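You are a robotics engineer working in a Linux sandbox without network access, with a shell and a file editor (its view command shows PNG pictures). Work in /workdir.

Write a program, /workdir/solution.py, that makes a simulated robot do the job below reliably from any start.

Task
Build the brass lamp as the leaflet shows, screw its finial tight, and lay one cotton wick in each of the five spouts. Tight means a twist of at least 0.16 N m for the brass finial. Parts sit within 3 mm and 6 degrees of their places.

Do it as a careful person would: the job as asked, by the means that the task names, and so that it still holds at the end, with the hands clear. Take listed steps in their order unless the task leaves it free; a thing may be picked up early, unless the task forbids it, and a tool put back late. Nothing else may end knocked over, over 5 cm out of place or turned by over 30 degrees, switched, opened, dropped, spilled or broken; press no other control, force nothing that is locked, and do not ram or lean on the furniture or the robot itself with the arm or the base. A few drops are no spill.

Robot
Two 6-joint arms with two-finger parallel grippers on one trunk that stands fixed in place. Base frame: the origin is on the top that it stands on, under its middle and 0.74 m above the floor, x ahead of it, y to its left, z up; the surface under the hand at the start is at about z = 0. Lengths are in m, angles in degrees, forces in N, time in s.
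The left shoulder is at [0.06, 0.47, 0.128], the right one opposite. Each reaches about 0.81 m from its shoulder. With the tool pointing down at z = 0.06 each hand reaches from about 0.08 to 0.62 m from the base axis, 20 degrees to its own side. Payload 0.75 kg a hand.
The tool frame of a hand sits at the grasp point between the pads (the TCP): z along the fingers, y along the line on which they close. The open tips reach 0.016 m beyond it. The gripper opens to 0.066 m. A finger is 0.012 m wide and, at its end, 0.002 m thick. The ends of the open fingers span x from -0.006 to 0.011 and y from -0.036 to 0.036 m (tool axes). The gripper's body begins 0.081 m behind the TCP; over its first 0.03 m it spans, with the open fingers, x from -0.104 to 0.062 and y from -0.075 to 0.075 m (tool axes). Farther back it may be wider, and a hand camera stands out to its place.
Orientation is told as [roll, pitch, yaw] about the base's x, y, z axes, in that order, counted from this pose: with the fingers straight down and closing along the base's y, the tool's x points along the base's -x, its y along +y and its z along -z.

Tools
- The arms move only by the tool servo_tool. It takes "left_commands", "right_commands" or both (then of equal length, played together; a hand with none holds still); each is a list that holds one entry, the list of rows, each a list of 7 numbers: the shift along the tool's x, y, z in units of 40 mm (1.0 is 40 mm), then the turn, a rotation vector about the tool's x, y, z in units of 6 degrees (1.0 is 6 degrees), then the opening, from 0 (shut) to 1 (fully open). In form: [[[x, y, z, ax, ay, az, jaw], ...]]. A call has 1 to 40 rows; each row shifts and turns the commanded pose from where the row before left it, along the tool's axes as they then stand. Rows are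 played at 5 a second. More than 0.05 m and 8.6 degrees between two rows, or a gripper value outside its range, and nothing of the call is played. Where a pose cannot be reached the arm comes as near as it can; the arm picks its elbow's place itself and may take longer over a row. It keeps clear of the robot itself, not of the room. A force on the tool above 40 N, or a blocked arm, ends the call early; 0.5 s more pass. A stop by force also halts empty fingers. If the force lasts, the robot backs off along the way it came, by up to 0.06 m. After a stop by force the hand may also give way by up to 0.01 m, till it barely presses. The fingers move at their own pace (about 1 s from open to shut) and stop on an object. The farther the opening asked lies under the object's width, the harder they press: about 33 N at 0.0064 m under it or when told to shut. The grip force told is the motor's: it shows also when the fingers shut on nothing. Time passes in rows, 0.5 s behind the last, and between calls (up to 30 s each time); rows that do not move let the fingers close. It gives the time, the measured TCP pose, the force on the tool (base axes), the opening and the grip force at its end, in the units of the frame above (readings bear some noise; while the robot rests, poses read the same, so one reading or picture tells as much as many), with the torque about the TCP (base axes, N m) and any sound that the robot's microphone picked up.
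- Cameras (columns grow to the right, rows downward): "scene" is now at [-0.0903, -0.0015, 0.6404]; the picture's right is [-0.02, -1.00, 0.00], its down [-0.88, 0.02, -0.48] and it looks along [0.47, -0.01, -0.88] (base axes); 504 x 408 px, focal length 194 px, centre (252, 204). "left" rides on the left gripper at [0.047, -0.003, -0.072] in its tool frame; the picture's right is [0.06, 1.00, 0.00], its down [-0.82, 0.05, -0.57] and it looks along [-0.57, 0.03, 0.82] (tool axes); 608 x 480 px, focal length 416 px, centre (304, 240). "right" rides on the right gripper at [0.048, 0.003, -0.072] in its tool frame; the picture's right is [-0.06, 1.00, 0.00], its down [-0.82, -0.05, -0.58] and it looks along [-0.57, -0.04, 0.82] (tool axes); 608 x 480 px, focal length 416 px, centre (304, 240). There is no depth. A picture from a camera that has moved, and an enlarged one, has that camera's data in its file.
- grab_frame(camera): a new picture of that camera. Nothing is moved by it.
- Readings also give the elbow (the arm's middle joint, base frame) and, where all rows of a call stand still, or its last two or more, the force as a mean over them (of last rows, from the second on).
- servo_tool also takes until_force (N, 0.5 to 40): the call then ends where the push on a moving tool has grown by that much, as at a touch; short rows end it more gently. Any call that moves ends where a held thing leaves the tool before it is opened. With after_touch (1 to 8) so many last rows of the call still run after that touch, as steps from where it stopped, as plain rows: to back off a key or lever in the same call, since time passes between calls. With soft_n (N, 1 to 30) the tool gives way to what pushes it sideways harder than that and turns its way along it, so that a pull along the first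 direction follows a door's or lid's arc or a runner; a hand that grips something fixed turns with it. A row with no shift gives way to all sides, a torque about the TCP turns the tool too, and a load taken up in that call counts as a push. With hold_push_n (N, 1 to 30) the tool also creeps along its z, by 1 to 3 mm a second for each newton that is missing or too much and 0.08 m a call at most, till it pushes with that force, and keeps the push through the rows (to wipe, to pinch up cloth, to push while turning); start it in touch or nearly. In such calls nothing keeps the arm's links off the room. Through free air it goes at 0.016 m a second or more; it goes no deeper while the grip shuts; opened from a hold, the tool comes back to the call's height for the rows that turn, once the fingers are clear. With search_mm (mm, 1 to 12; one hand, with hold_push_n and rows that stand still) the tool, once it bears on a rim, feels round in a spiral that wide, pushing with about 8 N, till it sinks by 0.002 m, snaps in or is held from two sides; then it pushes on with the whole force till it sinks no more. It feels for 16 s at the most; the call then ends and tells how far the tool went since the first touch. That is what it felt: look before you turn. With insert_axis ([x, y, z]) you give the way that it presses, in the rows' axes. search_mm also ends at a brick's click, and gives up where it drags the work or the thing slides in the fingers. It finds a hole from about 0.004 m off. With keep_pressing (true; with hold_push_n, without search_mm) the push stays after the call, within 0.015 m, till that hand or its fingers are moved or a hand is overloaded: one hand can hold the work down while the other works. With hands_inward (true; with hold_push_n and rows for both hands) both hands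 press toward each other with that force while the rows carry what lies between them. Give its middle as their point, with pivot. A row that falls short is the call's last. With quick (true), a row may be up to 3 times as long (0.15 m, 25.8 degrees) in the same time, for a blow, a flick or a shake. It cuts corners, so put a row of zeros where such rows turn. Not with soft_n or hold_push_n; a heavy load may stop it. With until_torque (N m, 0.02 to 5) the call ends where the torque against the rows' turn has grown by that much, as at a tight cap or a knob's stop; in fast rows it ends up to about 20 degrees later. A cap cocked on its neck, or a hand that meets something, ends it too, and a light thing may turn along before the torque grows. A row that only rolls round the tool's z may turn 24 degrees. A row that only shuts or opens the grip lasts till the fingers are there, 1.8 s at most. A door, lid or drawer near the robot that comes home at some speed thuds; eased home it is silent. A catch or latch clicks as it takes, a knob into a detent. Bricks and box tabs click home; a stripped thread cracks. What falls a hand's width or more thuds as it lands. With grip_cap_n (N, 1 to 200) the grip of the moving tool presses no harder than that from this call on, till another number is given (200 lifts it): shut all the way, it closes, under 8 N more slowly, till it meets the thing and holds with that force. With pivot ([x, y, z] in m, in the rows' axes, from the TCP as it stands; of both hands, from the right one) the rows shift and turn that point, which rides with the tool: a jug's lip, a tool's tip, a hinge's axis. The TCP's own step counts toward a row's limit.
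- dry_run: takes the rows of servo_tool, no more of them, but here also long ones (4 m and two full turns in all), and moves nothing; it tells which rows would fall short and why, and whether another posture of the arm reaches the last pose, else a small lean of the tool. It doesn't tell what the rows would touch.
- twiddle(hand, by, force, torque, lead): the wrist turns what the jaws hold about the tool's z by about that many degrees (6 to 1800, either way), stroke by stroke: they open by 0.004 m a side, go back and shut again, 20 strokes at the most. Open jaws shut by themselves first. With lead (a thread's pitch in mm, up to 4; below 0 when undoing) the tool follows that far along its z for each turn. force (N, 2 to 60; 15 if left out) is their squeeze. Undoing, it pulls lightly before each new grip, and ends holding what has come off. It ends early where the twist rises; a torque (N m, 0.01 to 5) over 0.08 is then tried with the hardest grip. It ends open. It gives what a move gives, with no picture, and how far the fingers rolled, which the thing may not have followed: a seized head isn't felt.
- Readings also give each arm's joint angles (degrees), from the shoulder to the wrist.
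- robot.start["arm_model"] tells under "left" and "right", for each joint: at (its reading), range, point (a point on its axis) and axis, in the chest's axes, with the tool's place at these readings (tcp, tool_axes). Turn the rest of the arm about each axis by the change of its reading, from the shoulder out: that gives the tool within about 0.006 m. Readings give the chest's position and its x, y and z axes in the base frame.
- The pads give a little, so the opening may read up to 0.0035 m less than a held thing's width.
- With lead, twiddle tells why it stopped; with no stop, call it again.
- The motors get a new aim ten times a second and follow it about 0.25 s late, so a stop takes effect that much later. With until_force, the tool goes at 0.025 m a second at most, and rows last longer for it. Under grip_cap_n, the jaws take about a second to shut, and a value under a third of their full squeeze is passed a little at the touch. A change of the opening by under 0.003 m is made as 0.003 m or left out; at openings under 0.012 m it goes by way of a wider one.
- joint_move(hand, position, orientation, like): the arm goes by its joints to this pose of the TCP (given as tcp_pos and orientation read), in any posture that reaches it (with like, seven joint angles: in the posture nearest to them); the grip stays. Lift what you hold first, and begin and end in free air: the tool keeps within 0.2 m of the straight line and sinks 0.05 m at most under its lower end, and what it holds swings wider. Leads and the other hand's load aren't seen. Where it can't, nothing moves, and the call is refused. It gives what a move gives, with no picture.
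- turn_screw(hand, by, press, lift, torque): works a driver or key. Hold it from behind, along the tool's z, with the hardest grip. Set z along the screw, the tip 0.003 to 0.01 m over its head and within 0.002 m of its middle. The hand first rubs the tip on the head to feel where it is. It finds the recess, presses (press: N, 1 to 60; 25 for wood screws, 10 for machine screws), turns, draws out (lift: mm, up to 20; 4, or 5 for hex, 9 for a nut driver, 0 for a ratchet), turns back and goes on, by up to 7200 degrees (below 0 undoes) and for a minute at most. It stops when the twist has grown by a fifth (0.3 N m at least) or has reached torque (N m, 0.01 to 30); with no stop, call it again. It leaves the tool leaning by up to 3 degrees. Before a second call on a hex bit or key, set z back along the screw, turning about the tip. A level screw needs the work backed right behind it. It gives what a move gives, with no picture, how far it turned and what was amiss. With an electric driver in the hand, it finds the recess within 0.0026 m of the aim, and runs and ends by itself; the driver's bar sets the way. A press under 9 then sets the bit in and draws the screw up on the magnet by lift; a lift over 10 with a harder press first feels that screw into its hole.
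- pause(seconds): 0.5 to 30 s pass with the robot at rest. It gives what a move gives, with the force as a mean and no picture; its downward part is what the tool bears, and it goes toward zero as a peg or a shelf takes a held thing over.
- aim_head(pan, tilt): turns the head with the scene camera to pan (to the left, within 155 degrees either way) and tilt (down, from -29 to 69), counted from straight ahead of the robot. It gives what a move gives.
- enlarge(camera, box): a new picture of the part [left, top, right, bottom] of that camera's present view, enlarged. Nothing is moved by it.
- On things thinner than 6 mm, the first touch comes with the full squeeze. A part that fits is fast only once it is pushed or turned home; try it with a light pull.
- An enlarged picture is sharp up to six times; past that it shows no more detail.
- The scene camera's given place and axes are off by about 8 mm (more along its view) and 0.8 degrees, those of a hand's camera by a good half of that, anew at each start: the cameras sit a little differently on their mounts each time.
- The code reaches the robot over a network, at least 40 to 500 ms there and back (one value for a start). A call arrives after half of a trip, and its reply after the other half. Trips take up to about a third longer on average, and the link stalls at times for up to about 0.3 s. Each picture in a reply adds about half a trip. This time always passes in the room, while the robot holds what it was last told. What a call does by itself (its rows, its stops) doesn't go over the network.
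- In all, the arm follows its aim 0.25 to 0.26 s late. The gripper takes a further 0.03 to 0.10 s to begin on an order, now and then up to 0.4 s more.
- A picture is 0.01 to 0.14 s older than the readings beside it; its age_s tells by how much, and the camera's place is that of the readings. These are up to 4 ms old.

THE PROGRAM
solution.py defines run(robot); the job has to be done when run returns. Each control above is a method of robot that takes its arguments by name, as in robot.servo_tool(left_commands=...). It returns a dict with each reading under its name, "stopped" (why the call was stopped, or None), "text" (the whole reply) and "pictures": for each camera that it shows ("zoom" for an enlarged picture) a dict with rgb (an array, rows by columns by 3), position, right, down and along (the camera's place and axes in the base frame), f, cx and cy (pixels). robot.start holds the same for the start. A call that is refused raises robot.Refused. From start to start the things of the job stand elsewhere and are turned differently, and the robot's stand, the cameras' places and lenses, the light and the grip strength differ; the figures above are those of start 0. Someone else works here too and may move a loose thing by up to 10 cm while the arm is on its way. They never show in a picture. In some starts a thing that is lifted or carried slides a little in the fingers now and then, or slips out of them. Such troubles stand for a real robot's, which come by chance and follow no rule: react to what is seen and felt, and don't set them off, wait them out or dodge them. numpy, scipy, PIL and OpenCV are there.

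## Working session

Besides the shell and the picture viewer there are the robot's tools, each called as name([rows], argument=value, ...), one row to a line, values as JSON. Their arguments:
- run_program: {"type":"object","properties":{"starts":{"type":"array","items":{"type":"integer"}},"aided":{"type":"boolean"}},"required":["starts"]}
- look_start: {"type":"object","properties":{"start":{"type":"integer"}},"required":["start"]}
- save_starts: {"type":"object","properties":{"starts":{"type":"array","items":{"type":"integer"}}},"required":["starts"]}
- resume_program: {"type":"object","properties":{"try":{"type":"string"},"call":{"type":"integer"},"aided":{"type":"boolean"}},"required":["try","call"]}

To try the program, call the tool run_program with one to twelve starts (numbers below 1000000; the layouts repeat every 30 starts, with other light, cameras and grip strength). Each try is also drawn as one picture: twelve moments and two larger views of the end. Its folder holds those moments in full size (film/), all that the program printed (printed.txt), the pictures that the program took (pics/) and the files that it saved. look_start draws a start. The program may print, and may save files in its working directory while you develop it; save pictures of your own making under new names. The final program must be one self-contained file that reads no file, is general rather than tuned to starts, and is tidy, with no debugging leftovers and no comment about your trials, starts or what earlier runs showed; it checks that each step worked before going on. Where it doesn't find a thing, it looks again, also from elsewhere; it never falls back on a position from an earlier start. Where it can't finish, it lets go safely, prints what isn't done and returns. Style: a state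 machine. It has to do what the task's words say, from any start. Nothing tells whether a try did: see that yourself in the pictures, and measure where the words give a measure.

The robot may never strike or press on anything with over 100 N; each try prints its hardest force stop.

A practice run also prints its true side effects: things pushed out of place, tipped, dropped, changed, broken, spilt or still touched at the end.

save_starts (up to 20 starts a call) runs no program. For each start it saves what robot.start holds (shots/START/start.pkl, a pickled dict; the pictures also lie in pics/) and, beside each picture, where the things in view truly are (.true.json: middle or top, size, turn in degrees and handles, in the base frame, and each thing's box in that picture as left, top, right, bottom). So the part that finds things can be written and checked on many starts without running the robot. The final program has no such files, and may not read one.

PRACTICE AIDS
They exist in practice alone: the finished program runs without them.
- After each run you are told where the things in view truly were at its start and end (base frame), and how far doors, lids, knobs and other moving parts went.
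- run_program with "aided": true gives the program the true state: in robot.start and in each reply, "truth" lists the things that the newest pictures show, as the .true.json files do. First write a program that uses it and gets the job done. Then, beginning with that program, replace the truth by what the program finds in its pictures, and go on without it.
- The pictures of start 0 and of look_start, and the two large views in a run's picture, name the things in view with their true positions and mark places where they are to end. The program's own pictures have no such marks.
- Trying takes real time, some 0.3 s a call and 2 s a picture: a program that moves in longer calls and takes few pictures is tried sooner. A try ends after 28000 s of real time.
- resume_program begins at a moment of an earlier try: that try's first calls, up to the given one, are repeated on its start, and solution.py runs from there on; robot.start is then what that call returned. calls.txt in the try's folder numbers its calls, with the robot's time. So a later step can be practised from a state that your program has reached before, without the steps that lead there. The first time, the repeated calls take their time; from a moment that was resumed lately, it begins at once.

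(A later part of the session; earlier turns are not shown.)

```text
[556  1005]   wick score 0.92
[556  1005]   wick score 0.92
[556  1005]   wick score 0.76
[556  1005]   wick off [-0.16 -0.35 -0.13] 0.35
[556  1005]   wick off [-0.16 -0.    0.02] 0.35
[556  1005]   wick off [-0.16  0.5  -0.61] 0.35
[556  1005]   wick off [-0.17  1.71 -0.25] 0.35
[556  1005]   wick off [ 0.01 -0.79  1.03] 0.20
[556  1005] STATE finish
The lamp is built.
[557  1012] STATE end

start 68: the program ran to its end; ended at 988 s after 463 calls; force stops 0; side effects: none; picture: runs/021_start68/film.png
truly, at the start (base frame, m): brass lamp foot middle [0.277, 0.078, 0.12], turned 90.0 degrees; brass bell piece middle [0.369, 0.346, 0.028], turned 68.0 degrees; brass large collar middle [0.155, 0.198, 0.018], turned 176.0 degrees; brass vase piece middle [0.347, 0.202, 0.035], turned -103.0 degrees; brass small collar middle [0.127, 0.326, 0.018], turned 34.0 degrees; brass stem bead middle [0.263, 0.338, 0.022], turned -154.0 degrees; brass flared piece middle [0.249, 0.194, 0.025], turned -55.0 degrees; brass top sleeve middle [0.177, 0.053, 0.021], turned -92.0 degrees; brass oil dish middle [0.305, -0.107, 0.025], turned -80.0 degrees; cotton wick middle [0.167, -0.027, 0.023], turned 0.0 degrees; cotton wick middle [0.167, -0.062, 0.023], turned 0.0 degrees; cotton wick middle [0.167, -0.097, 0.023], turned 0.0 degrees; cotton wick middle [0.167, -0.132, 0.023], turned 0.0 degrees; cotton wick middle [0.167, -0.167, 0.023], turned 0.0 degrees; brass finial middle [0.044, 0.138, 0.012], turned -158.0 degrees; brass lamp leaflet middle [0.516, 0.082, 0.133], turned -90.0 degrees
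truly, at the end (base frame, m): brass lamp foot middle [0.277, 0.077, 0.12], turned 90.0 degrees; brass bell piece middle [0.277, 0.076, 0.06], turned 40.0 degrees; brass large collar middle [0.277, 0.077, 0.081], turned -175.0 degrees; brass vase piece middle [0.277, 0.077, 0.109], turned -131.0 degrees; brass small collar middle [0.277, 0.077, 0.137], turned -46.0 degrees; brass top sleeve middle [0.277, 0.078, 0.209], turned -149.0 degrees; brass oil dish middle [0.282, 0.075, 0.2], turned -25.0 degrees; cotton wick middle [0.309, 0.111, 0.208], turned 47.0 degrees; cotton wick middle [0.255, 0.116, 0.208], turned -61.0 degrees; cotton wick middle [0.32, 0.058, 0.208], turned -24.0 degrees; cotton wick middle [0.232, 0.068, 0.208], turned 11.0 degrees; cotton wick middle [0.272, 0.03, 0.208], turned 83.0 degrees; brass finial middle [0.277, 0.077, 0.249], turned 61.0 degrees; orange t-shirt middle [0.53, -0.351, 0.036], its own corners (two of the hem, then the upper outer ends) [[0.609, -0.347, 0.005], [0.537, -0.355, 0.005], [0.481, -0.253, 0.005], [0.585, -0.428, 0.005]], the middle of its top edge [0.446, -0.328, 0.009], 20% lying open; laundry tub middle [0.533, -0.342, 0.035], turned -90.0 degrees; brass lamp leaflet middle [0.516, 0.082, 0.133], turned -90.0 degrees
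[429   916] dish 0.95 284 [-0.51 -0.1   0.43] [ 0.2  -0.36 -0.21] [ 0.02 -1.08 -1.52]
[429   916]   wick score 0.92
[429   916]   wick score 0.86
[429   916]   wick score 0.85
[429   916]   wick score 0.83
[429   916]   wick score 0.81
[429   916]   wick off [ 0.03 -0.58  2.74] 0.76
[429   916]   wick off [-0.01  0.09  0.92] 0.20
[429   916]   wick off [0.01 0.13 2.33] 0.20
[429   916]   wick off [ 0.01 -0.5   1.52] 0.20
[429   916]   wick off [ 0.01 -0.84  1.6 ] 0.20
[429   916] STATE choose
[429   916] plan wick lay_wick left 1.59 tilt 85.00 goal [ -9.62  17.54 203.9 ] [-60.  14.  73.  -1.  99.  -0.] [-60.  14.  73.  -1.  99.  -0.]
[429   916] STATE pick
[431   923] dish 0.74 139 [-0.04  0.11  0.97] [-0.03 -0.02 -0.01] [ 0.02 -1.08 -1.52]
[433   928]      settle [0.94 0.51 0.7 ]
[434   929] closed 6.00 6.40 26.70
[435   931] STATE lay_wick
[437   932] dish 0.66 113 [-0.2   0.37 -0.55] [0.24 0.31 0.13] [-0.02 -0.95 -0.58]
[437   932] held wick 0.98 7 [-0.04 -0.    1.66]
[438   935]      settle [0.65 0.66 1.05]
[439   937]      settle [-0.74  0.19  1.25]
[440   938]      settle [-0.77 -0.65  0.75]
[441   940]      settle [-0.68 -0.63  0.65]
[444   944] STATE choose
[444   944] plan wick lay_wick left 1.57 tilt 90.00 goal [ 13.71  14.57 203.9 ] [ -59.   18.   68.    9.   98. -106.] [ -59.   18.   68.    9.   98. -106.]
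[444   944] STATE pick
[446   949] dish 0.74 106 [ 0.11 -0.06 -0.09] [-0.04 -0.08 -0.13] [-0.2  -0.72 -0.85]
[448   954]      settle [-0.41  0.13  0.53]
[449   955] closed 6.00 6.40 27.20
[450   957] STATE lay_wick
[452   958] dish 0.69 97 [-0.08  0.3  -0.42] [-0.03  0.06 -0.1 ] [-0.03 -0.84 -0.92]
[452   958] held wick 0.66 14 [-0.9   0.    0.56]
[453   961]      settle [ 0.37 -0.84  0.65]
[454   963]      settle [ 0.23 -0.57  0.95]
[455   965]      settle [-0.34  0.86  1.04]
[456   966]      settle [-0.1   1.    1.05]
[457   968]      settle [-0.    0.84  1.05]
[460   972] STATE choose
[460   972] STATE inspect
[462   980] dish 0.96 283 [-0.26 -0.65  0.27] [ 0.17 -0.4  -0.23] [-0.03 -0.59 -1.39]
[462   980]   wick score 0.91
[462   980]   wick score 0.88
[462   980]   wick score 0.87
[462   980]   wick score 0.82
[462   980]   wick score 0.81
[462   980]   wick off [0.01 0.32 1.21] 0.20
[462   980]   wick off [-0.01  0.09  0.92] 0.20
[462   980]   wick off [-0.08  0.67  0.5 ] 0.20
[462   980]   wick off [ 0.01 -0.84  1.6 ] 0.20
[462   980]   wick off [ 0.01 -0.5   1.52] 0.20
[462   980] STATE finish
The lamp is built.
[463   987] STATE end

start 70: the program ran to its end; ended at 865 s after 444 calls; force stops 0; side effects: none; picture: runs/021_start70/film.png
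truly, at the start (base frame, m): brass lamp foot middle [0.312, 0.091, 0.12], turned 169.0 degrees; brass bell piece middle [0.424, 0.352, 0.028], turned 139.0 degrees; brass large collar middle [0.213, 0.227, 0.018], turned 90.0 degrees; brass vase piece middle [0.419, 0.192, 0.035], turned -91.0 degrees; brass small collar middle [0.188, 0.29, 0.018], turned 179.0 degrees; brass stem bead middle [0.274, 0.351, 0.022], turned -125.0 degrees; brass flared piece middle [0.337, 0.207, 0.025], turned 19.0 degrees; brass top sleeve middle [0.199, 0.142, 0.021], turned 30.0 degrees; brass oil dish middle [0.357, -0.097, 0.025], turned -80.0 degrees; cotton wick middle [0.219, -0.018, 0.023], turned 0.0 degrees; cotton wick middle [0.219, -0.053, 0.023], turned 0.0 degrees; cotton wick middle [0.219, -0.088, 0.023], turned 0.0 degrees; cotton wick middle [0.219, -0.123, 0.023], turned 0.0 degrees; cotton wick middle [0.219, -0.158, 0.023], turned 0.0 degrees; brass finial middle [0.138, 0.204, 0.012], turned -17.0 degrees; red work board middle [0.304, 0.087, 0.01], turned -90.0 degrees
truly, at the end (base frame, m): brass lamp foot middle [0.312, 0.09, 0.12], turned 169.0 degrees; brass bell piece middle [0.312, 0.09, 0.06], turned 105.0 degrees; brass large collar middle [0.313, 0.089, 0.081], turned 66.0 degrees; brass vase piece middle [0.312, 0.091, 0.109], turned -107.0 degrees; brass small collar middle [0.312, 0.089, 0.137], turned -164.0 degrees; brass top sleeve middle [0.312, 0.09, 0.209], turned 39.0 degrees; brass oil dish middle [0.315, 0.087, 0.2], turned -47.0 degrees; cotton wick middle [0.305, 0.135, 0.208], turned 96.0 degrees; cotton wick middle [0.353, 0.111, 0.208], turned 24.0 degrees; cotton wick middle [0.268, 0.098, 0.208], turned -11.0 degrees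; cotton wick middle [0.343, 0.056, 0.208], turned -47.0 degrees; cotton wick middle [0.29, 0.05, 0.208], turned 61.0 degrees; brass finial middle [0.312, 0.09, 0.249], turned 38.0 degrees; orange t-shirt middle [0.58, -0.351, 0.036], its own corners (two of the hem, then the upper outer ends) [[0.659, -0.347, 0.005], [0.587, -0.355, 0.005], [0.531, -0.253, 0.005], [0.635, -0.428, 0.005]], the middle of its top edge [0.496, -0.328, 0.009], 20% lying open; shallow tiffin tin middle [0.332, -0.622, 0.023], turned 90.0 degrees; laundry tub middle [0.583, -0.342, 0.035], turned -90.0 degrees
  2.18]
[397   774]      settle [ 0.41 -1.14  0.48]
[398   776] closed 6.10 6.40 13.50
[399   778] STATE lay_wick
[401   783] dish 0.63 123 [ 0.43  0.12 -0.54] [ 0.21 -0.39 -1.29] [ 0.33 -0.01  0.16]
[401   783] held wick 0.63 14 [ 0.08 -0.    0.55]
[402   785]      settle [0.   0.6  0.83]
[403   787]      settle [ 0.03 -0.08  0.8 ]
[406   790] STATE choose
[406   790] plan wick lay_wick left 4.70 tilt 95.00 goal [ 13.63 -14.64 203.9 ] [-78.  54.  42.   7.  73. -76.] [-59.  18.  69.   7.  77.  -9.]
[406   790] STATE pick
[408   796] close look [  0.16 -36.32   0.  ] 179.63
[408   796] close look [ 0.49 -0.93  0.  ] 179.78
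[410   799]      settle [ 1.04 -1.33  1.43]
[411   801]      settle [ 0.17 -1.82  0.92]
[412   802]      settle [-0.15 -0.35  1.19]
[413   803] closed 6.10 6.40 19.40
[414   805] STATE lay_wick
[416   810] dish 0.88 109 [-0.52 -1.01  0.65] [ 0.18 -0.13 -0.1 ] [ 0.84  1.05 -0.65]
[416   810] held wick 0.14 7 [-0.27 -0.01  9.04]
[417   812]      settle [-0.7   0.45  1.91]
[418   813]      settle [-0.83  0.68  0.76]
[419   815]      settle [-0.02  0.01 -0.65]
[422   818] STATE choose
[422   818] plan wick lay_wick left 5.76 tilt 80.00 goal [ -9.71 -17.48 203.9 ] [-79.  54.  45.  11.  60.  99.] [-63.  26.  56.   5.  98.  58.]
[422   818] STATE pick
[424   826] close look [ 0.12 -0.91  0.  ] 0.18
[426   830]      settle [-0.13  0.61 -1.26]
[427   832]      settle [ 1.13 -1.82  2.86]
[428   833]      settle [ 0.96  2.16 -1.55]
[429   834]      settle [-0.07 -0.83 -0.64]
[430   836] closed 5.80 6.40 16.60
[431   837] STATE lay_wick
[433   841] dish 0.86 114 [ 0.26 -0.27 -0.34] [ 1.12 -0.72  0.62] [ 0.21 -0.08 -0.03]
[433   841] held wick 0.68 14 [-0.12 -0.01  0.46]
[434   844]      settle [0.49 1.24 0.67]
[435   845]      settle [0.24 0.8  1.31]
[436   846]      settle [0.55 0.75 1.2 ]
[437   848]      settle [0.65 0.56 1.31]
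[438   849]      settle [0.77 0.45 1.19]
[441   852] STATE choose
[441   852] STATE inspect
[443   860] dish 0.93 289 [0.2  0.81 0.86] [ 0.28 -0.39  0.02] [ 0.65 -0.98 -1.43]
[443   860]   wick score 0.88
[443   860]   wick score 0.82
[443   860]   wick score 0.81
[443   860]   wick score 0.80
[443   860]   wick score 0.73
[443   860]   wick off [-0.16  1.94 -0.14] 1.52
[443   860]   wick off [-0.16  1.5  -0.48] 0.35
[443   860]   wick off [-0.16  1.49 -0.4 ] 0.35
[443   860]   wick off [-0.17 -1.79 -0.81] 0.35
[443   860]   wick off [-0.16 -0.81  0.03] 1.52
[443   860] STATE finish
The lamp is built.
[444   865] STATE end

start 71: the program ran to its end; ended at 990 s after 520 calls; force stops 0; side effects: none; picture: runs/021_start71/film.png
truly, at the start (base frame, m): brass lamp foot middle [0.377, 0.028, 0.12], turned 90.0 degrees; brass bell piece middle [0.396, 0.295, 0.028], turned -54.0 degrees; brass large collar middle [0.224, 0.175, 0.018], turned -62.0 degrees; brass vase piece middle [0.467, 0.162, 0.035], turned 175.0 degrees; brass small collar middle [0.26, 0.273, 0.018], turned 153.0 degrees; brass stem bead middle [0.326, 0.27, 0.022], turned -145.0 degrees; brass flared piece middle [0.342, 0.144, 0.025], turned -153.0 degrees; brass top sleeve middle [0.281, -0.021, 0.021], turned -129.0 degrees; brass oil dish middle [0.412, -0.168, 0.025], turned 21.0 degrees; cotton wick middle [0.267, -0.077, 0.023], turned 0.0 degrees; cotton wick middle [0.267, -0.112, 0.023], turned 0.0 degrees; cotton wick middle [0.267, -0.147, 0.023], turned 0.0 degrees; cotton wick middle [0.267, -0.182, 0.023], turned 0.0 degrees; cotton wick middle [0.267, -0.217, 0.023], turned 0.0 degrees; brass finial middle [0.23, -0.018, 0.024], turned -73.0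 degrees; red work board middle [0.352, 0.028, 0.01], turned -90.0 degrees
truly, at the end (base frame, m): brass lamp foot middle [0.377, 0.028, 0.12], turned 90.0 degrees; brass bell piece middle [0.377, 0.028, 0.06], turned -109.0 degrees; brass large collar middle [0.376, 0.028, 0.081], turned -88.0 degrees; brass vase piece middle [0.376, 0.028, 0.109], turned 136.0 degrees; brass small collar middle [0.377, 0.028, 0.137], turned 96.0 degrees; brass top sleeve middle [0.376, 0.029, 0.209], turned -89.0 degrees; brass oil dish middle [0.379, 0.033, 0.2], turned 68.0 degrees; cotton wick middle [0.393, 0.07, 0.208], turned -112.0 degrees; cotton wick middle [0.424, 0.026, 0.208], turned -4.0 degrees; cotton wick middle [0.343, 0.059, 0.208], turned -40.0 degrees; cotton wick middle [0.388, -0.015, 0.208], turned 104.0 degrees; cotton wick middle [0.337, 0.006, 0.208], turned 32.0 degrees; brass finial middle [0.377, 0.028, 0.249], turned 105.0 degrees; orange t-shirt middle [0.63, -0.401, 0.036], its own corners (two of the hem, then the upper outer ends) [[0.709, -0.396, 0.005], [0.637, -0.405, 0.005], [0.581, -0.303, 0.005], [0.685, -0.478, 0.005]], the middle of its top edge [0.546, -0.378, 0.009], 20% lying open; shallow tiffin tin middle [0.382, -0.672, 0.023], turned 90.0 degrees; laundry tub middle [0.633, -0.392, 0.035], turned -90.0 degrees
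   settle [ 0.45 -0.15  1.43]
[473   882] STATE choose
[473   882] plan wick lay_wick left 5.69 tilt 75.00 goal [-15.27  12.92 203.9 ] [-73.  50.  50.   7.  55. -80.] [-55.  26.  54.  -2.  93. -15.]
[473   882] STATE pick
[475   890] close look [  1.93 -35.01   0.  ] 0.07
[475   890] close look [-1.31 -0.27  0.  ] 0.25
[477   894]      settle [-1.4   0.62  0.3 ]
[478   897] closed 5.60 6.40 15.10
[479   898] STATE lay_wick
[481   903] dish 0.63 143 [ 0.24 -0.07  1.14] [ 0.23 -0.2   0.51] [-0.22 -1.17 -2.3 ]
[481   903] held wick 0.59 14 [-1.12  0.12 -0.12]
[482   906]      settle [-0.41 -0.3   1.33]
[483   907]      settle [-0.72  0.09  0.99]
[484   908]      settle [0.11 0.19 1.02]
[487   912] STATE choose
[487   912] plan wick lay_wick right 5.10 tilt 70.00 goal [  4.75 -19.43 203.9 ] [ 64.   6. 124. -25.  43.  85.] [ 57.  28.  55.  -4.  76. -49.]
[487   912] STATE pick
[489   917] close look [-0.11 -1.53  0.  ] 0.56
[491   921]      settle [-0.51  0.56  0.48]
[492   923] closed 6.10 6.40 23.20
[493   925] STATE lay_wick
[496   934] dish 0.46 130 [1.13 0.72 0.89] [-0.21 -0.4  -0.27] [-0.98 -2.88  0.  ]
[496   934] held wick 0.74 14 [-0.02 -0.   -0.12]
[497   937]      settle [ 0.14 -0.66  0.39]
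[498   938]      settle [0.09 0.45 1.02]
[501   942] STATE choose
[501   942] plan wick lay_wick right 5.02 tilt 70.00 goal [-17.01 -10.53 203.9 ] [ 61.   2. 131. -26.  40.  83.] [54. 29. 52. 14. 80. 31.]
[501   942] STATE pick
[503   949] close look [ 0.26 -1.12  0.  ] 0.36
[505   953]      settle [-0.47 -0.7   0.39]
[506   955] closed 6.10 6.40 21.30
[507   957] STATE lay_wick
[509   961] dish 0.43 133 [-0.09 -0.41 -0.91] [ 0.03 -0.16  0.14] [-0.2  -2.13  1.13]
[509   961] held wick 0.67 14 [-0.15 -0.   -0.61]
[510   964]      settle [-0.58 -0.92 -0.39]
[511   965]      settle [-0.31 -1.18  0.52]
[512   967]      settle [0.43 0.4  1.92]
[513   968]      settle [-0.12  0.05  0.32]
[516   971] STATE choose
[516   971] STATE inspect
[519   982] dish 0.94 285 [-0.77  0.25 -0.7 ] [ 0.   -0.54  0.09] [-0.31 -1.64 -1.16]
[519   982]   wick score 0.91
[519   982]   wick score 0.91
[519   982]   wick score 0.89
[519   982]   wick score 0.74
[519   982]   wick score 0.71
[519   982]   wick off [-0.16  0.5  -0.61] 0.35
[519   982]   wick off [-0.16 -1.5   0.02] 0.35
[519   982]   wick off [-0.05 -1.14  0.65] 0.20
[519   982]   wick off [-0.1   0.89  0.41] 1.49
[519   982]   wick off [-0.16  0.02 -0.88] 0.35
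[519   982] STATE finish
The lamp is built.
[520   990] STATE end

start 74: the program ran to its end; ended at 871 s after 432 calls; force stops 0; side effects: none; picture: runs/021_start74/film.png
truly, at the start (base frame, m): brass lamp foot middle [0.31, 0.106, 0.12], turned -176.0 degrees; brass bell piece middle [0.413, 0.287, 0.028], turned -166.0 degrees; brass large collar middle [0.15, 0.132, 0.013], turned -4.0 degrees; brass vase piece middle [0.387, 0.213, 0.035], turned 90.0 degrees; brass small collar middle [0.179, 0.241, 0.018], turned 81.0 degrees; brass stem bead middle [0.302, 0.34, 0.022], turned -4.0 degrees; brass flared piece middle [0.302, 0.216, 0.025], turned 90.0 degrees; brass top sleeve middle [0.178, 0.02, 0.021], turned 47.0 degrees; brass oil dish middle [0.355, -0.106, 0.025], turned -80.0 degrees; brass finial middle [0.207, 0.143, 0.043], turned 90.0 degrees; red work board middle [0.302, 0.078, 0.01], turned -90.0 degrees; brass lamp leaflet middle [0.566, 0.117, 0.133], turned -90.0 degrees; orange t-shirt middle [0.58, -0.351, 0.036], its own corners (two of the hem, then the upper outer ends) [[0.659, -0.346, 0.005], [0.587, -0.355, 0.005], [0.531, -0.253, 0.005], [0.635, -0.428, 0.005]], the middle of its top edge [0.496, -0.328, 0.009], 20% lying open; laundry tub middle [0.583, -0.342, 0.035], turned -90.0 degrees
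truly, at the end (base frame, m): brass lamp foot middle [0.31, 0.105, 0.12], turned -177.0 degrees; brass bell piece middle [0.31, 0.106, 0.06], turned 176.0 degrees; brass large collar middle [0.311, 0.106, 0.081], turned 30.0 degrees; brass vase piece middle [0.309, 0.105, 0.109], turned 73.0 degrees; brass small collar middle [0.311, 0.105, 0.137], turned 102.0 degrees; brass top sleeve middle [0.31, 0.105, 0.209], turned 70.0 degrees; brass oil dish middle [0.315, 0.105, 0.2], turned -6.0 degrees; cotton wick middle [0.329, 0.148, 0.208], turned 66.0 degrees; cotton wick middle [0.276, 0.136, 0.208], turned -42.0 degrees; cotton wick middle [0.356, 0.102, 0.208], turned -6.0 degrees; cotton wick middle [0.271, 0.083, 0.208], turned 30.0 degrees; cotton wick middle [0.319, 0.062, 0.208], turned 102.0 degrees; brass finial middle [0.31, 0.105, 0.249], turned 142.0 degrees; orange t-shirt middle [0.58, -0.351, 0.036], its own corners (two of the hem, then the upper outer ends) [[0.659, -0.346, 0.005], [0.587, -0.355, 0.005], [0.531, -0.253, 0.005], [0.635, -0.428, 0.005]], the middle of its top edge [0.496, -0.328, 0.009], 20% lying open; shallow tiffin tin middle [0.332, -0.622, 0.023], turned 90.0 degrees; laundry tub middle [0.583, -0.342, 0.035], turned -90.0 degrees
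ck
[384   772] close look [ -1.84 -35.65   0.  ] 179.76
[384   772] close look [-0.66 -0.48  0.  ] 179.94
[386   776]      settle [-0.4  0.4 -0.2]
[387   779] closed 6.10 6.40 16.80
[388   780] STATE lay_wick
[390   786] dish 0.73 104 [-0.25  0.05 -1.22] [ 0.17 -0.16  0.06] [-0.5  -0.47  0.59]
[390   786] held wick 0.49 14 [0.03 0.   0.06]
[391   788]      settle [0.35 0.46 0.59]
[392   790]      settle [-0.21  0.23  1.55]
[393   791]      settle [ 0.58 -0.09  0.23]
[396   794] STATE choose
[396   794] plan wick lay_wick left 4.98 tilt 75.00 goal [-17.4   -9.87 203.9 ] [-80.  55.  40.  16.  73.  98.] [-64.  17.  69.   7.  95.  88.]
[396   794] STATE pick
[398   803] close look [-0.84 -0.23  0.  ] 0.25
[400   807]      settle [-0.1  -1.91  1.94]
[401   808]      settle [-0.5  -0.41  3.65]
[402   810]      settle [ 0.42 -0.27 -1.33]
[403   812] closed 6.10 6.40 16.90
[404   814] STATE lay_wick
[406   818] dish 0.83 111 [0.65 0.2  0.8 ] [ 0.35 -0.4  -0.14] [-0.8  -0.44 -0.52]
[406   818] held wick 0.48 14 [-0.01 -0.   -0.64]
[407   821]      settle [-0.87  1.48  2.64]
[408   822]      settle [ 0.81 -0.28 -2.16]
[409   824]      settle [0.16 0.19 0.96]
[410   825]      settle [-0.4   0.21  1.77]
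[411   827]      settle [ 0.3  -0.06  0.04]
[414   830] STATE choose
[414   830] plan wick lay_wick left 7.27 tilt 80.00 goal [  4.01 -19.59 203.9 ] [-78.  57.  39.   8.  64. 100.] [-58.  28.  53.   2. 101.  22.]
[414   830] STATE pick
[416   836] close look [-0.82  0.05  0.  ] 0.33
[418   840]      settle [-0.62 -0.28  0.4 ]
[419   842] closed 5.40 6.40 17.20
[420   844] STATE lay_wick
[422   849] dish 0.80 113 [-0.02  0.12  0.24] [ 0.06 -0.38 -0.33] [-0.34 -0.27 -0.14]
[422   849] held wick 0.50 14 [ 0.11  0.01 -0.79]
[423   851]      settle [0.74 0.89 2.22]
[424   853]      settle [-0.07  0.44  2.13]
[425   854]      settle [-1.14  0.97  2.21]
[426   856]      settle [0.01 0.29 0.2 ]
[429   859] STATE choose
[429   859] STATE inspect
[431   865] dish 0.92 289 [ 0.46  0.03 -0.66] [ 0.21 -0.42 -0.13] [-0.76 -0.22  0.12]
[431   865]   wick score 0.89
[431   865]   wick score 0.87
[431   865]   wick score 0.83
[431   865]   wick score 0.78
[431   865]   wick score 0.74
[431   865]   wick off [-0.16  0.81  0.03] 1.52
[431   865]   wick off [-0.08  0.21  0.52] 0.20
[431   865]   wick off [-0.16  0.02 -0.88] 0.35
[431   865]   wick off [-0.17 -1.28 -1.42] 1.52
[431   865]   wick off [-0.08 -0.5   0.52] 0.20
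[431   865] STATE finish
The lamp is built.
[432   871] STATE end

start 75: the program ran to its end; ended at 1137 s after 617 calls; force stops 0; side effects: none; picture: runs/021_start75/film.png
truly, at the start (base frame, m): brass lamp foot middle [0.377, -0.022, 0.12], turned 90.0 degrees; brass bell piece middle [0.326, 0.246, 0.028], turned -91.0 degrees; brass large collar middle [0.198, 0.111, 0.013], turned -85.0 degrees; brass vase piece middle [0.465, 0.09, 0.035], turned -65.0 degrees; brass small collar middle [0.253, 0.258, 0.018], turned -106.0 degrees; brass stem bead middle [0.379, 0.171, 0.022], turned -15.0 degrees; brass flared piece middle [0.392, 0.112, 0.025], turned -64.0 degrees; brass top sleeve middle [0.163, -0.006, 0.009], turned 47.0 degrees; brass oil dish middle [0.402, -0.172, 0.025], turned 177.0 degrees; cotton wick middle [0.267, -0.127, 0.023], turned 0.0 degrees; cotton wick middle [0.267, -0.162, 0.023], turned 0.0 degrees; cotton wick middle [0.267, -0.197, 0.023], turned 0.0 degrees; brass finial middle [0.232, -0.077, 0.024], turned 8.0 degrees; red work board middle [0.352, -0.022, 0.01], turned -90.0 degrees; brass lamp leaflet middle [0.613, 0.001, 0.133], turned -88.0 degrees
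truly, at the end (base frame, m): brass lamp foot middle [0.376, -0.023, 0.12], turned 90.0 degrees; brass bell piece middle [0.376, -0.023, 0.06], turned -153.0 degrees; brass large collar middle [0.376, -0.023, 0.081], turned -21.0 degrees; brass vase piece middle [0.376, -0.022, 0.109], turned -100.0 degrees; brass small collar middle [0.376, -0.023, 0.137], turned -174.0 degrees; brass top sleeve middle [0.376, -0.022, 0.209], turned 25.0 degrees; brass oil dish middle [0.372, -0.024, 0.2], turned -151.0 degrees; cotton wick middle [0.395, 0.02, 0.208], turned -114.0 degrees; cotton wick middle [0.295, -0.064, 0.015], turned -155.0 degrees; cotton wick middle [0.423, -0.028, 0.208], turned -7.0 degrees; cotton wick middle [0.342, 0.008, 0.208], turned -43.0 degrees; cotton wick middle [0.383, -0.067, 0.208], turned 102.0 degrees; brass finial middle [0.376, -0.023, 0.249], turned -76.0 degrees; orange t-shirt middle [0.63, -0.451, 0.036], its own corners (two of the hem, then the upper outer ends) [[0.709, -0.447, 0.005], [0.637, -0.455, 0.005], [0.581, -0.353, 0.005], [0.685, -0.528, 0.005]], the middle of its top edge [0.546, -0.428, 0.009], 20% lying open; laundry tub middle [0.633, -0.442, 0.035], turned -90.0 degrees; shallow tiffin tin middle [0.382, -0.722, 0.023], turned 90.0 degrees
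0
[586  1060] STATE calibrate_arms
[586  1060] STATE choose
[586  1060] STATE find_dish
[587  1060] foot again 0.82 62 [ 0.02  0.11 -0.17]
[588  1060] dish from the head [0.31 0.25 0.31 0.37 0.36 0.6  0.59 0.59 0.31 0.23 0.26 0.3 ] [-1.24  0.35  0.53] [ 0.53  0.12 -0.08]
[588  1060] STATE choose
[588  1060] STATE inspect
[590  1068] dish 0.95 286 [-0.53 -0.69 -0.29] [ 0.28 -0.6  -0.17] [ 0.18  1.12 -0.  ]
[590  1068]   wick score 0.89
[590  1068]   wick score 0.85
[590  1068]   wick score 0.79
[590  1068]   wick score 0.76
[590  1068]   wick score 0.34
[593  1083] dish 0.93 286 [-0.34 -0.17 -1.12] [-0.04 -0.49 -0.22] [-0.41  1.27 -0.  ]
[593  1083]   wick score 0.93
[593  1083]   wick score 0.84
[593  1083]   wick score 0.79
[593  1083]   wick score 0.67
[593  1083]   wick score 0.36
[593  1083]   wick off [-0.08  1.    0.52] 0.20
[593  1083]   wick off [-0.02  0.04  0.81] 0.20
[593  1083]   wick off [-0.11 -1.61  0.3 ] 1.49
[593  1083]   wick off [-0.06 -0.48  0.63] 1.49
[593  1083] STATE survey
[597  1091] foot again 0.73 62 [-0.01 -0.12 -0.11]
[597  1091]    foot [385.58 -22.11  28.  ] 0.00 0.00
[597  1091] STATE calibrate_arms
[597  1091] STATE choose
[597  1091] STATE search
[603  1098] STATE choose
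Setback: neither hand can take the wick
[603  1098] STATE recover
[605  1104] STATE survey
[609  1107] foot again 0.73 62 [-0.01  0.03 -0.11]
[609  1107]    foot [385.57 -22.08  28.  ] 0.00 0.00
[609  1107] STATE calibrate_arms
[609  1107] STATE choose
[609  1107] STATE find_dish
[610  1107] foot again 0.79 62 [ 0.01  0.08 -0.16]
[611  1107] dish from the head [0.31 0.27 0.32 0.36 0.37 0.61 0.6  0.6  0.31 0.28 0.24 0.31] [-1.22  0.36  0.52] [ 0.51  0.13 -0.  ]
[611  1107] STATE choose
[611  1107] STATE inspect
[613  1114] dish 0.95 285 [-0.74 -0.57 -0.23] [ 0.3  -0.59 -0.16] [ 0.18  1.12 -0.  ]
[613  1114]   wick score 0.88
[613  1114]   wick score 0.85
[613  1114]   wick score 0.76
[613  1114]   wick score 0.76
[613  1114]   wick score 0.34
[616  1129] dish 0.94 285 [-0.3  -0.03 -1.19] [-0.01 -0.52 -0.19] [-0.41  1.27 -0.  ]
[616  1129]   wick score 0.91
[616  1129]   wick score 0.84
[616  1129]   wick score 0.74
[616  1129]   wick score 0.64
[616  1129]   wick score 0.40
[616  1129]   wick off [-0.08  1.    0.52] 0.20
[616  1129]   wick off [-0.02  0.04  0.81] 0.20
[616  1129]   wick off [-0.16 -1.91 -0.1 ] 1.52
[616  1129]   wick off [-0.16 -0.59 -0.06] 1.52
[616  1129] STATE finish
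Not done: 1 of the spouts have no wick in place.
[617  1137] STATE end
```

```bash
cd /workdir; grep -n "Setback\|TEXT\|Not done\|is built\|otherwise\|nowhere" runs/021_*/printed.txt | cut -c1-220; grep -n "twists" runs/021_*/printed.txt | cut -c1-200
```

```text
runs/021_start60/printed.txt:253:Setback: the finial isn't seen where it was
runs/021_start60/printed.txt:459:The lamp is built.
runs/021_start62/printed.txt:236:The finial lies otherwise than planned for.
runs/021_start62/printed.txt:485:The lamp is built.
runs/021_start63/printed.txt:42:Setback: the bell piece isn't in the fingers as it should be
runs/021_start63/printed.txt:96:The large collar lies otherwise than planned for.
runs/021_start63/printed.txt:523:Setback: the right arm can't go straight there
runs/021_start63/printed.txt:620:The lamp is built.
runs/021_start64/printed.txt:212:[232   472]    TEXT servo_tool ['stopped in row 5 (left hand): the held thing left the tool; the commanded pose is now the measured one']
runs/021_start64/printed.txt:213:Setback: the left arm was stopped: stopped in row 5 (left hand): the held thing left the tool; the commanded pose is now the measured one
runs/021_start64/printed.txt:449:The lamp is built.
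runs/021_start65/printed.txt:475:The lamp is built.
runs/021_start66/printed.txt:217:[223   457]    TEXT servo_tool ['stopped in row 12 (right hand): the held thing left the tool; the commanded pose is now the measured one']
runs/021_start66/printed.txt:218:Setback: the left arm was stopped: stopped in row 12 (right hand): the held thing left the tool; the commanded pose is now the measured one
runs/021_start66/printed.txt:474:The lamp is built.
runs/021_start67/printed.txt:368:Setback: the wick isn't seen where it was
runs/021_start67/printed.txt:414:Setback: the wick isn't seen where it was
runs/021_start67/printed.txt:475:Setback: the wick isn't in the fingers as it should be
runs/021_start67/printed.txt:537:The lamp is built.
runs/021_start68/printed.txt:429:The lamp is built.
runs/021_start70/printed.txt:408:The lamp is built.
runs/021_start71/printed.txt:466:The lamp is built.
runs/021_start74/printed.txt:70:The large collar lies otherwise than planned for.
runs/021_start74/printed.txt:398:The lamp is built.
runs/021_start75/printed.txt:73:The large collar lies otherwise than planned for.
runs/021_start75/printed.txt:217:[222   398]    TEXT servo_tool ['stopped in row 8 (right hand): the held thing left the tool; the commanded pose is now the measured one']
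runs/021_start75/printed.txt:218:Setback: the right arm was stopped: stopped in row 8 (right hand): the held thing left the tool; the commanded pose is now the measured one
runs/021_start75/printed.txt:275:[280   506]    TEXT servo_tool ['stopped in row 5 (right hand): the held thing left the tool; the commanded pose is now the measured one']
runs/021_start75/printed.txt:276:Setback: the right arm was stopped: stopped in row 5 (right hand): the held thing left the tool; the commanded pose is now the measured one
runs/021_start75/printed.txt:503:[532   959]    TEXT servo_tool ['stopped in row 3 (right hand): the held thing left the tool; the commanded pose is now the measured one']
runs/021_start75/printed.txt:504:Setback: the right arm was stopped: stopped in row 3 (right hand): the held thing left the tool; the commanded pose is now the measured one
runs/021_start75/printed.txt:539:Setback: neither hand can take the wick
runs/021_start75/printed.txt:574:Setback: neither hand can take the wick
runs/021_start75/printed.txt:609:Setback: neither hand can take the wick
runs/021_start75/printed.txt:638:Not done: 1 of the spouts have no wick in place.
runs/021_start60/printed.txt:360:[400   833] twists [0.05, 0.08, 0.03, 0.17, 0.37] True
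runs/021_start62/printed.txt:359:[406   838] twists [0.06, 0.09, 0.17, 0.33] True
runs/021_start63/printed.txt:401:[444   768] twists [0.11, 0.02, 0.08, 0.09, 0.19, 0.27] True
runs/021_start64/printed.txt:323:[360   726] twists [0.06, 0.07, 0.03, 0.06, 0.24, 0.47] True
runs/021_start65/printed.txt:384:[437   808] twists [0.07, 0.05, 0.05, 0.17, 0.12, 0.44] True
runs/021_start66/printed.txt:360:[387   785] twists [0.05, 0.05, 0.01, 0.05, 0.13, 0.34] True
runs/021_start67/printed.txt:347:[395   714] twists [0.04, 0.06, 0.05, 0.04, 0.16, 0.32] True
runs/021_start68/printed.txt:314:[354   738] twists [0.02, 0.07, 0.06, 0.12, 0.31] True
runs/021_start70/printed.txt:318:[358   690] twists [0.05, 0.05, 0.02, 0.14, 0.3] True
runs/021_start71/printed.txt:371:[427   789] twists [0.08, 0.07, 0.07, 0.24, 0.35] True
runs/021_start74/printed.txt:305:[343   693] twists [0.04, 0.05, 0.02, 0.09, 0.22, 0.4] True
runs/021_start75/printed.txt:417:[451   794] twists [0.07, 0.06, 0.1, 0.2, 0.4] True
```

```bash
cd /workdir; grep -n "STATE find_dish" runs/021_start75/printed.txt | head -1; awk '/STATE find_dish/{f=1} f' runs/021_start75/printed.txt | grep -v "settle\|wick score" | head -130 | cut -c1-200
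```

```text
419:[452   796] STATE find_dish
[452   796] STATE find_dish
[455   802] foot again 0.81 63 [-0.65 -2.19 -0.16]
[456   802] dish from the head [0.3  0.27 0.33 0.33 0.37 0.61 0.61 0.6  0.31 0.29 0.26 0.3 ] [-1.18  0.27  0.49] [0.44 0.05 0.66]
[456   802] STATE choose
[456   802] plan wick lay_wick left 8.95 tilt 75.00 goal [  8.37  18.16 203.9 ] [-75.  55.  40.  13.  71. 100.] [ -56.   28.   54.    5.   78. -117.]
[456   802] STATE pick
[458   812] close look [-0.56  0.44  0.  ] 0.31
[465   822] closed 6.10 6.40 14.10
[466   824] STATE lay_wick
[468   833] dish 0.73 107 [ 0.32  0.83 -0.55] [ 0.46 -0.21 -0.23] [-0.82  0.68  0.  ]
[468   833] held wick 0.66 14 [ 0.22 -0.01 -1.27]
[473   839] STATE choose
[473   839] plan wick lay_wick right 5.03 tilt 90.00 goal [ 19.86  -2.35 203.9 ] [ 51.   8. 119.   0.  54.  57.] [49. 28. 54.  3. 77. 55.]
[473   839] STATE pick
[475   844] close look [-12.44 -25.51   0.  ] 175.36
[475   844] close look [0.1 1.  0. ] 179.91
[478   848] closed 6.10 6.40 20.10
[479   850] STATE lay_wick
[482   858] dish 0.60 88 [ 1.44  2.27 -0.28] [-0.18 -0.52 -0.03] [-1.39 -1.58  0.  ]
[482   858] held wick 0.72 14 [-0.1   0.    0.05]
[494   874] STATE choose
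[494   874] plan wick lay_wick right 4.67 tilt 80.00 goal [-14.69  13.58 203.9 ] [ 52.   2. 128. -11.  46.  61.] [ 60.  27.  56.  -5.  80. 107.]
[494   874] STATE pick
[496   880] close look [0.08 0.68 0.  ] 0.10
[499   885] closed 6.10 6.40 19.60
[500   887] STATE lay_wick
[502   892] dish 0.70 117 [-0.24  0.33  0.58] [ 0.39 -0.23 -0.43] [-0.14  0.73  0.15]
[502   892] held wick 0.89 14 [-0.1  -0.   -0.53]
[507   898] STATE choose
[507   898] plan wick lay_wick right 2.27 tilt 75.00 goal [  3.9  -19.62 203.9 ] [ 51.  -4. 137. -18.  41.  66.] [ 52.  27.  54.  -2.  90. -50.]
[507   898] STATE pick
[509   902] close look [0.  0.9 0. ] 0.06
[512   907] closed 6.10 6.40 19.90
[513   909] STATE lay_wick
[515   914] dish 0.63 124 [-0.69 -0.33  0.11] [ 0.17 -0.3  -0.39] [-0.23  1.16  0.81]
[515   914] held wick 0.76 14 [ 0.19  0.01 -0.18]
[520   921] STATE choose
[520   921] STATE inspect
[522   925] dish 0.95 286 [ 0.64 -0.27 -1.22] [ 0.27 -0.6  -0.22] [-1.33  0.72  0.83]
[525   940] dish 0.94 285 [-0.72 -0.12 -0.68] [ 0.   -0.49 -0.3 ] [-0.41  1.27 -0.15]
[525   940]   wick off [-0.08  1.    0.52] 0.20
[525   940]   wick off [-0.02  0.04  0.81] 0.20
[525   940]   wick off [-0.06 -2.02  0.59] 1.49
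[525   940]   wick off [-0.16 -0.59 -0.06] 1.52
[525   940]   wick off [ -6.64 -14.91  11.23] 64.91
[525   940] STATE choose
[525   940] plan wick lay_wick right 3.84 tilt 70.00 goal [-17.45  -9.77 203.9 ] [ 56.  17.  69. -16.  79.  75.] [58. 27. 54. -5. 92. 29.]
[525   940] STATE pick
[528   952] dish 0.76 90 [ 1.56  0.37 -1.23] [-0.05 -0.16  0.03] [-1.33  0.72  0.83]
[531   957] closed 4.20 6.40 14.60
[532   959]    TEXT servo_tool ['stopped in row 3 (right hand): the held thing left the tool; the commanded pose is now the measured one']
Setback: the right arm was stopped: stopped in row 3 (right hand): the held thing left the tool; the commanded pose is now the measured one
[532   959] STATE recover
[536   964] STATE survey
[540   966] foot again 0.75 62 [-0.23 -0.34 -0.1 ]
[540   966]    foot [385.61 -22.14  28.  ] 0.00 0.00
[540   966] STATE calibrate_arms
[540   966] STATE choose
[540   966] STATE find_dish
[541   966] foot again 0.81 62 [-0.02  0.13 -0.16]
[542   966] dish from the head [0.3  0.25 0.32 0.37 0.36 0.6  0.59 0.6  0.31 0.24 0.24 0.3 ] [-1.26  0.37  0.55] [ 0.49  0.12 -0.07]
[542   966] STATE choose
[542   966] STATE inspect
[544   974] dish 0.95 286 [-0.46 -0.82 -0.38] [ 0.29 -0.6  -0.12] [ 0.18  1.12 -0.  ]
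[547   989] dish 0.94 283 [-0.36 -0.03 -1.12] [-0.03 -0.51 -0.19] [-0.41  1.27 -0.  ]
[547   989]   wick off [-0.08  1.    0.52] 0.20
[547   989]   wick off [-0.02  0.04  0.81] 0.20
[547   989]   wick off [-0.11 -1.61  0.3 ] 1.49
[547   989]   wick off [-0.16 -0.59 -0.06] 1.52
[547   989] STATE survey
[551   998] foot again 0.74 62 [ 0.04 -0.08 -0.11]
[551   998]    foot [385.62 -22.09  28.  ] 0.00 0.00
[551   998] STATE calibrate_arms
[551   998] STATE choose
[551   998] STATE search
[557  1005] STATE choose
Setback: neither hand can take the wick
[557  1005] STATE recover
[559  1011] STATE survey
[563  1014] foot again 0.71 62 [-0.05 -0.06 -0.1 ]
[563  1014]    foot [385.57 -22.15  28.  ] 0.00 0.00
[563  1014] STATE calibrate_arms
[563  1014] STATE choose
[563  1014] STATE find_dish
[564  1014] foot again 0.82 62 [ 0.02  0.17 -0.17]
[565  1014] dish from the head [0.31 0.25 0.32 0.35 0.36 0.6  0.59 0.61 0.3  0.28 0.26 0.31] [-1.19  0.3   0.5 ] [0.46 0.06 0.09]
[565  1014] STATE choose
[565  1014] STATE inspect
[567  1022] dish 0.96 285 [-0.69 -0.52 -0.44] [ 0.25 -0.64 -0.25] [ 0.18  1.12 -0.  ]
[570  1037] dish 0.94 286 [-0.24 -0.06 -1.01] [ 0.02 -0.53 -0.26] [-0.41  1.27 -0.  ]
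[570  1037]   wick off [-0.16  1.    0.02] 0.35
[570  1037]   wick off [-0.02  0.04  0.81] 0.20
[570  1037]   wick off [-0.16 -1.91 -0.1 ] 1.52
[570  1037]   wick off [-0.06 -0.48  0.63] 1.49
[570  1037] STATE survey
[574  1045] foot again 0.71 62 [ 0.04 -0.25 -0.1 ]
[574  1045]    foot [385.64 -22.22  28.  ] 0.00 0.00
[574  1045] STATE calibrate_arms
[574  1045] STATE choose
[574  1045] STATE search
[580  1052] STATE choose
Setback: neither hand can take the wick
[580  1052] STATE recover
[582  1057] STATE survey
[586  1060] foot again 0.73 62 [-0.07  0.12 -0.1 ]
[586  1060]    foot [385.57 -22.1   28.  ] 0.00 0.00
[586  1060] STATE calibrate_arms
[586  1060] STATE choose
[586  1060] STATE find_dish
[587  1060] foot again 0.82 62 [ 0.02  0.11 -0.17]
[588  1060] dish from the head [0.31 0.25 0.31 0.37 0.36 0.6  0.59 0.59 0.31 0.23 0.26 0.3 ] [-1.24  0.35  0.53] [ 0.53  0.12 -0.08]
[588  1060] STATE choose
[588  1060] STATE inspect
[590  1068] dish 0.95 286 [-0.53 -0.69 -0.29] [ 0.28 -0.6  -0.17] [ 0.18  1.12 -0.  ]
[593  1083] dish 0.93 286 [-0.34 -0.17 -1.12] [-0.04 -0.49 -0.22] [-0.41  1.27 -0.  ]
[593  1083]   wick off [-0.08  1.    0.52] 0.20
[593  1083]   wick off [-0.02  0.04  0.81] 0.20
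[593  1083]   wick off [-0.11 -1.61  0.3 ] 1.49
[593  1083]   wick off [-0.06 -0.48  0.63] 1.49
[593  1083] STATE survey
[597  1091] foot again 0.73 62 [-0.01 -0.12 -0.11]
[597  1091]    foot [385.58 -22.11  28.  ] 0.00 0.00
[597  1091] STATE calibrate_arms
[597  1091] STATE choose
[597  1091] STATE search
[603  1098] STATE choose
Setback: neither hand can take the wick
[603  1098] STATE recover
[605  1104] STATE survey
[609  1107] foot again 0.73 62 [-0.01  0.03 -0.11]
```

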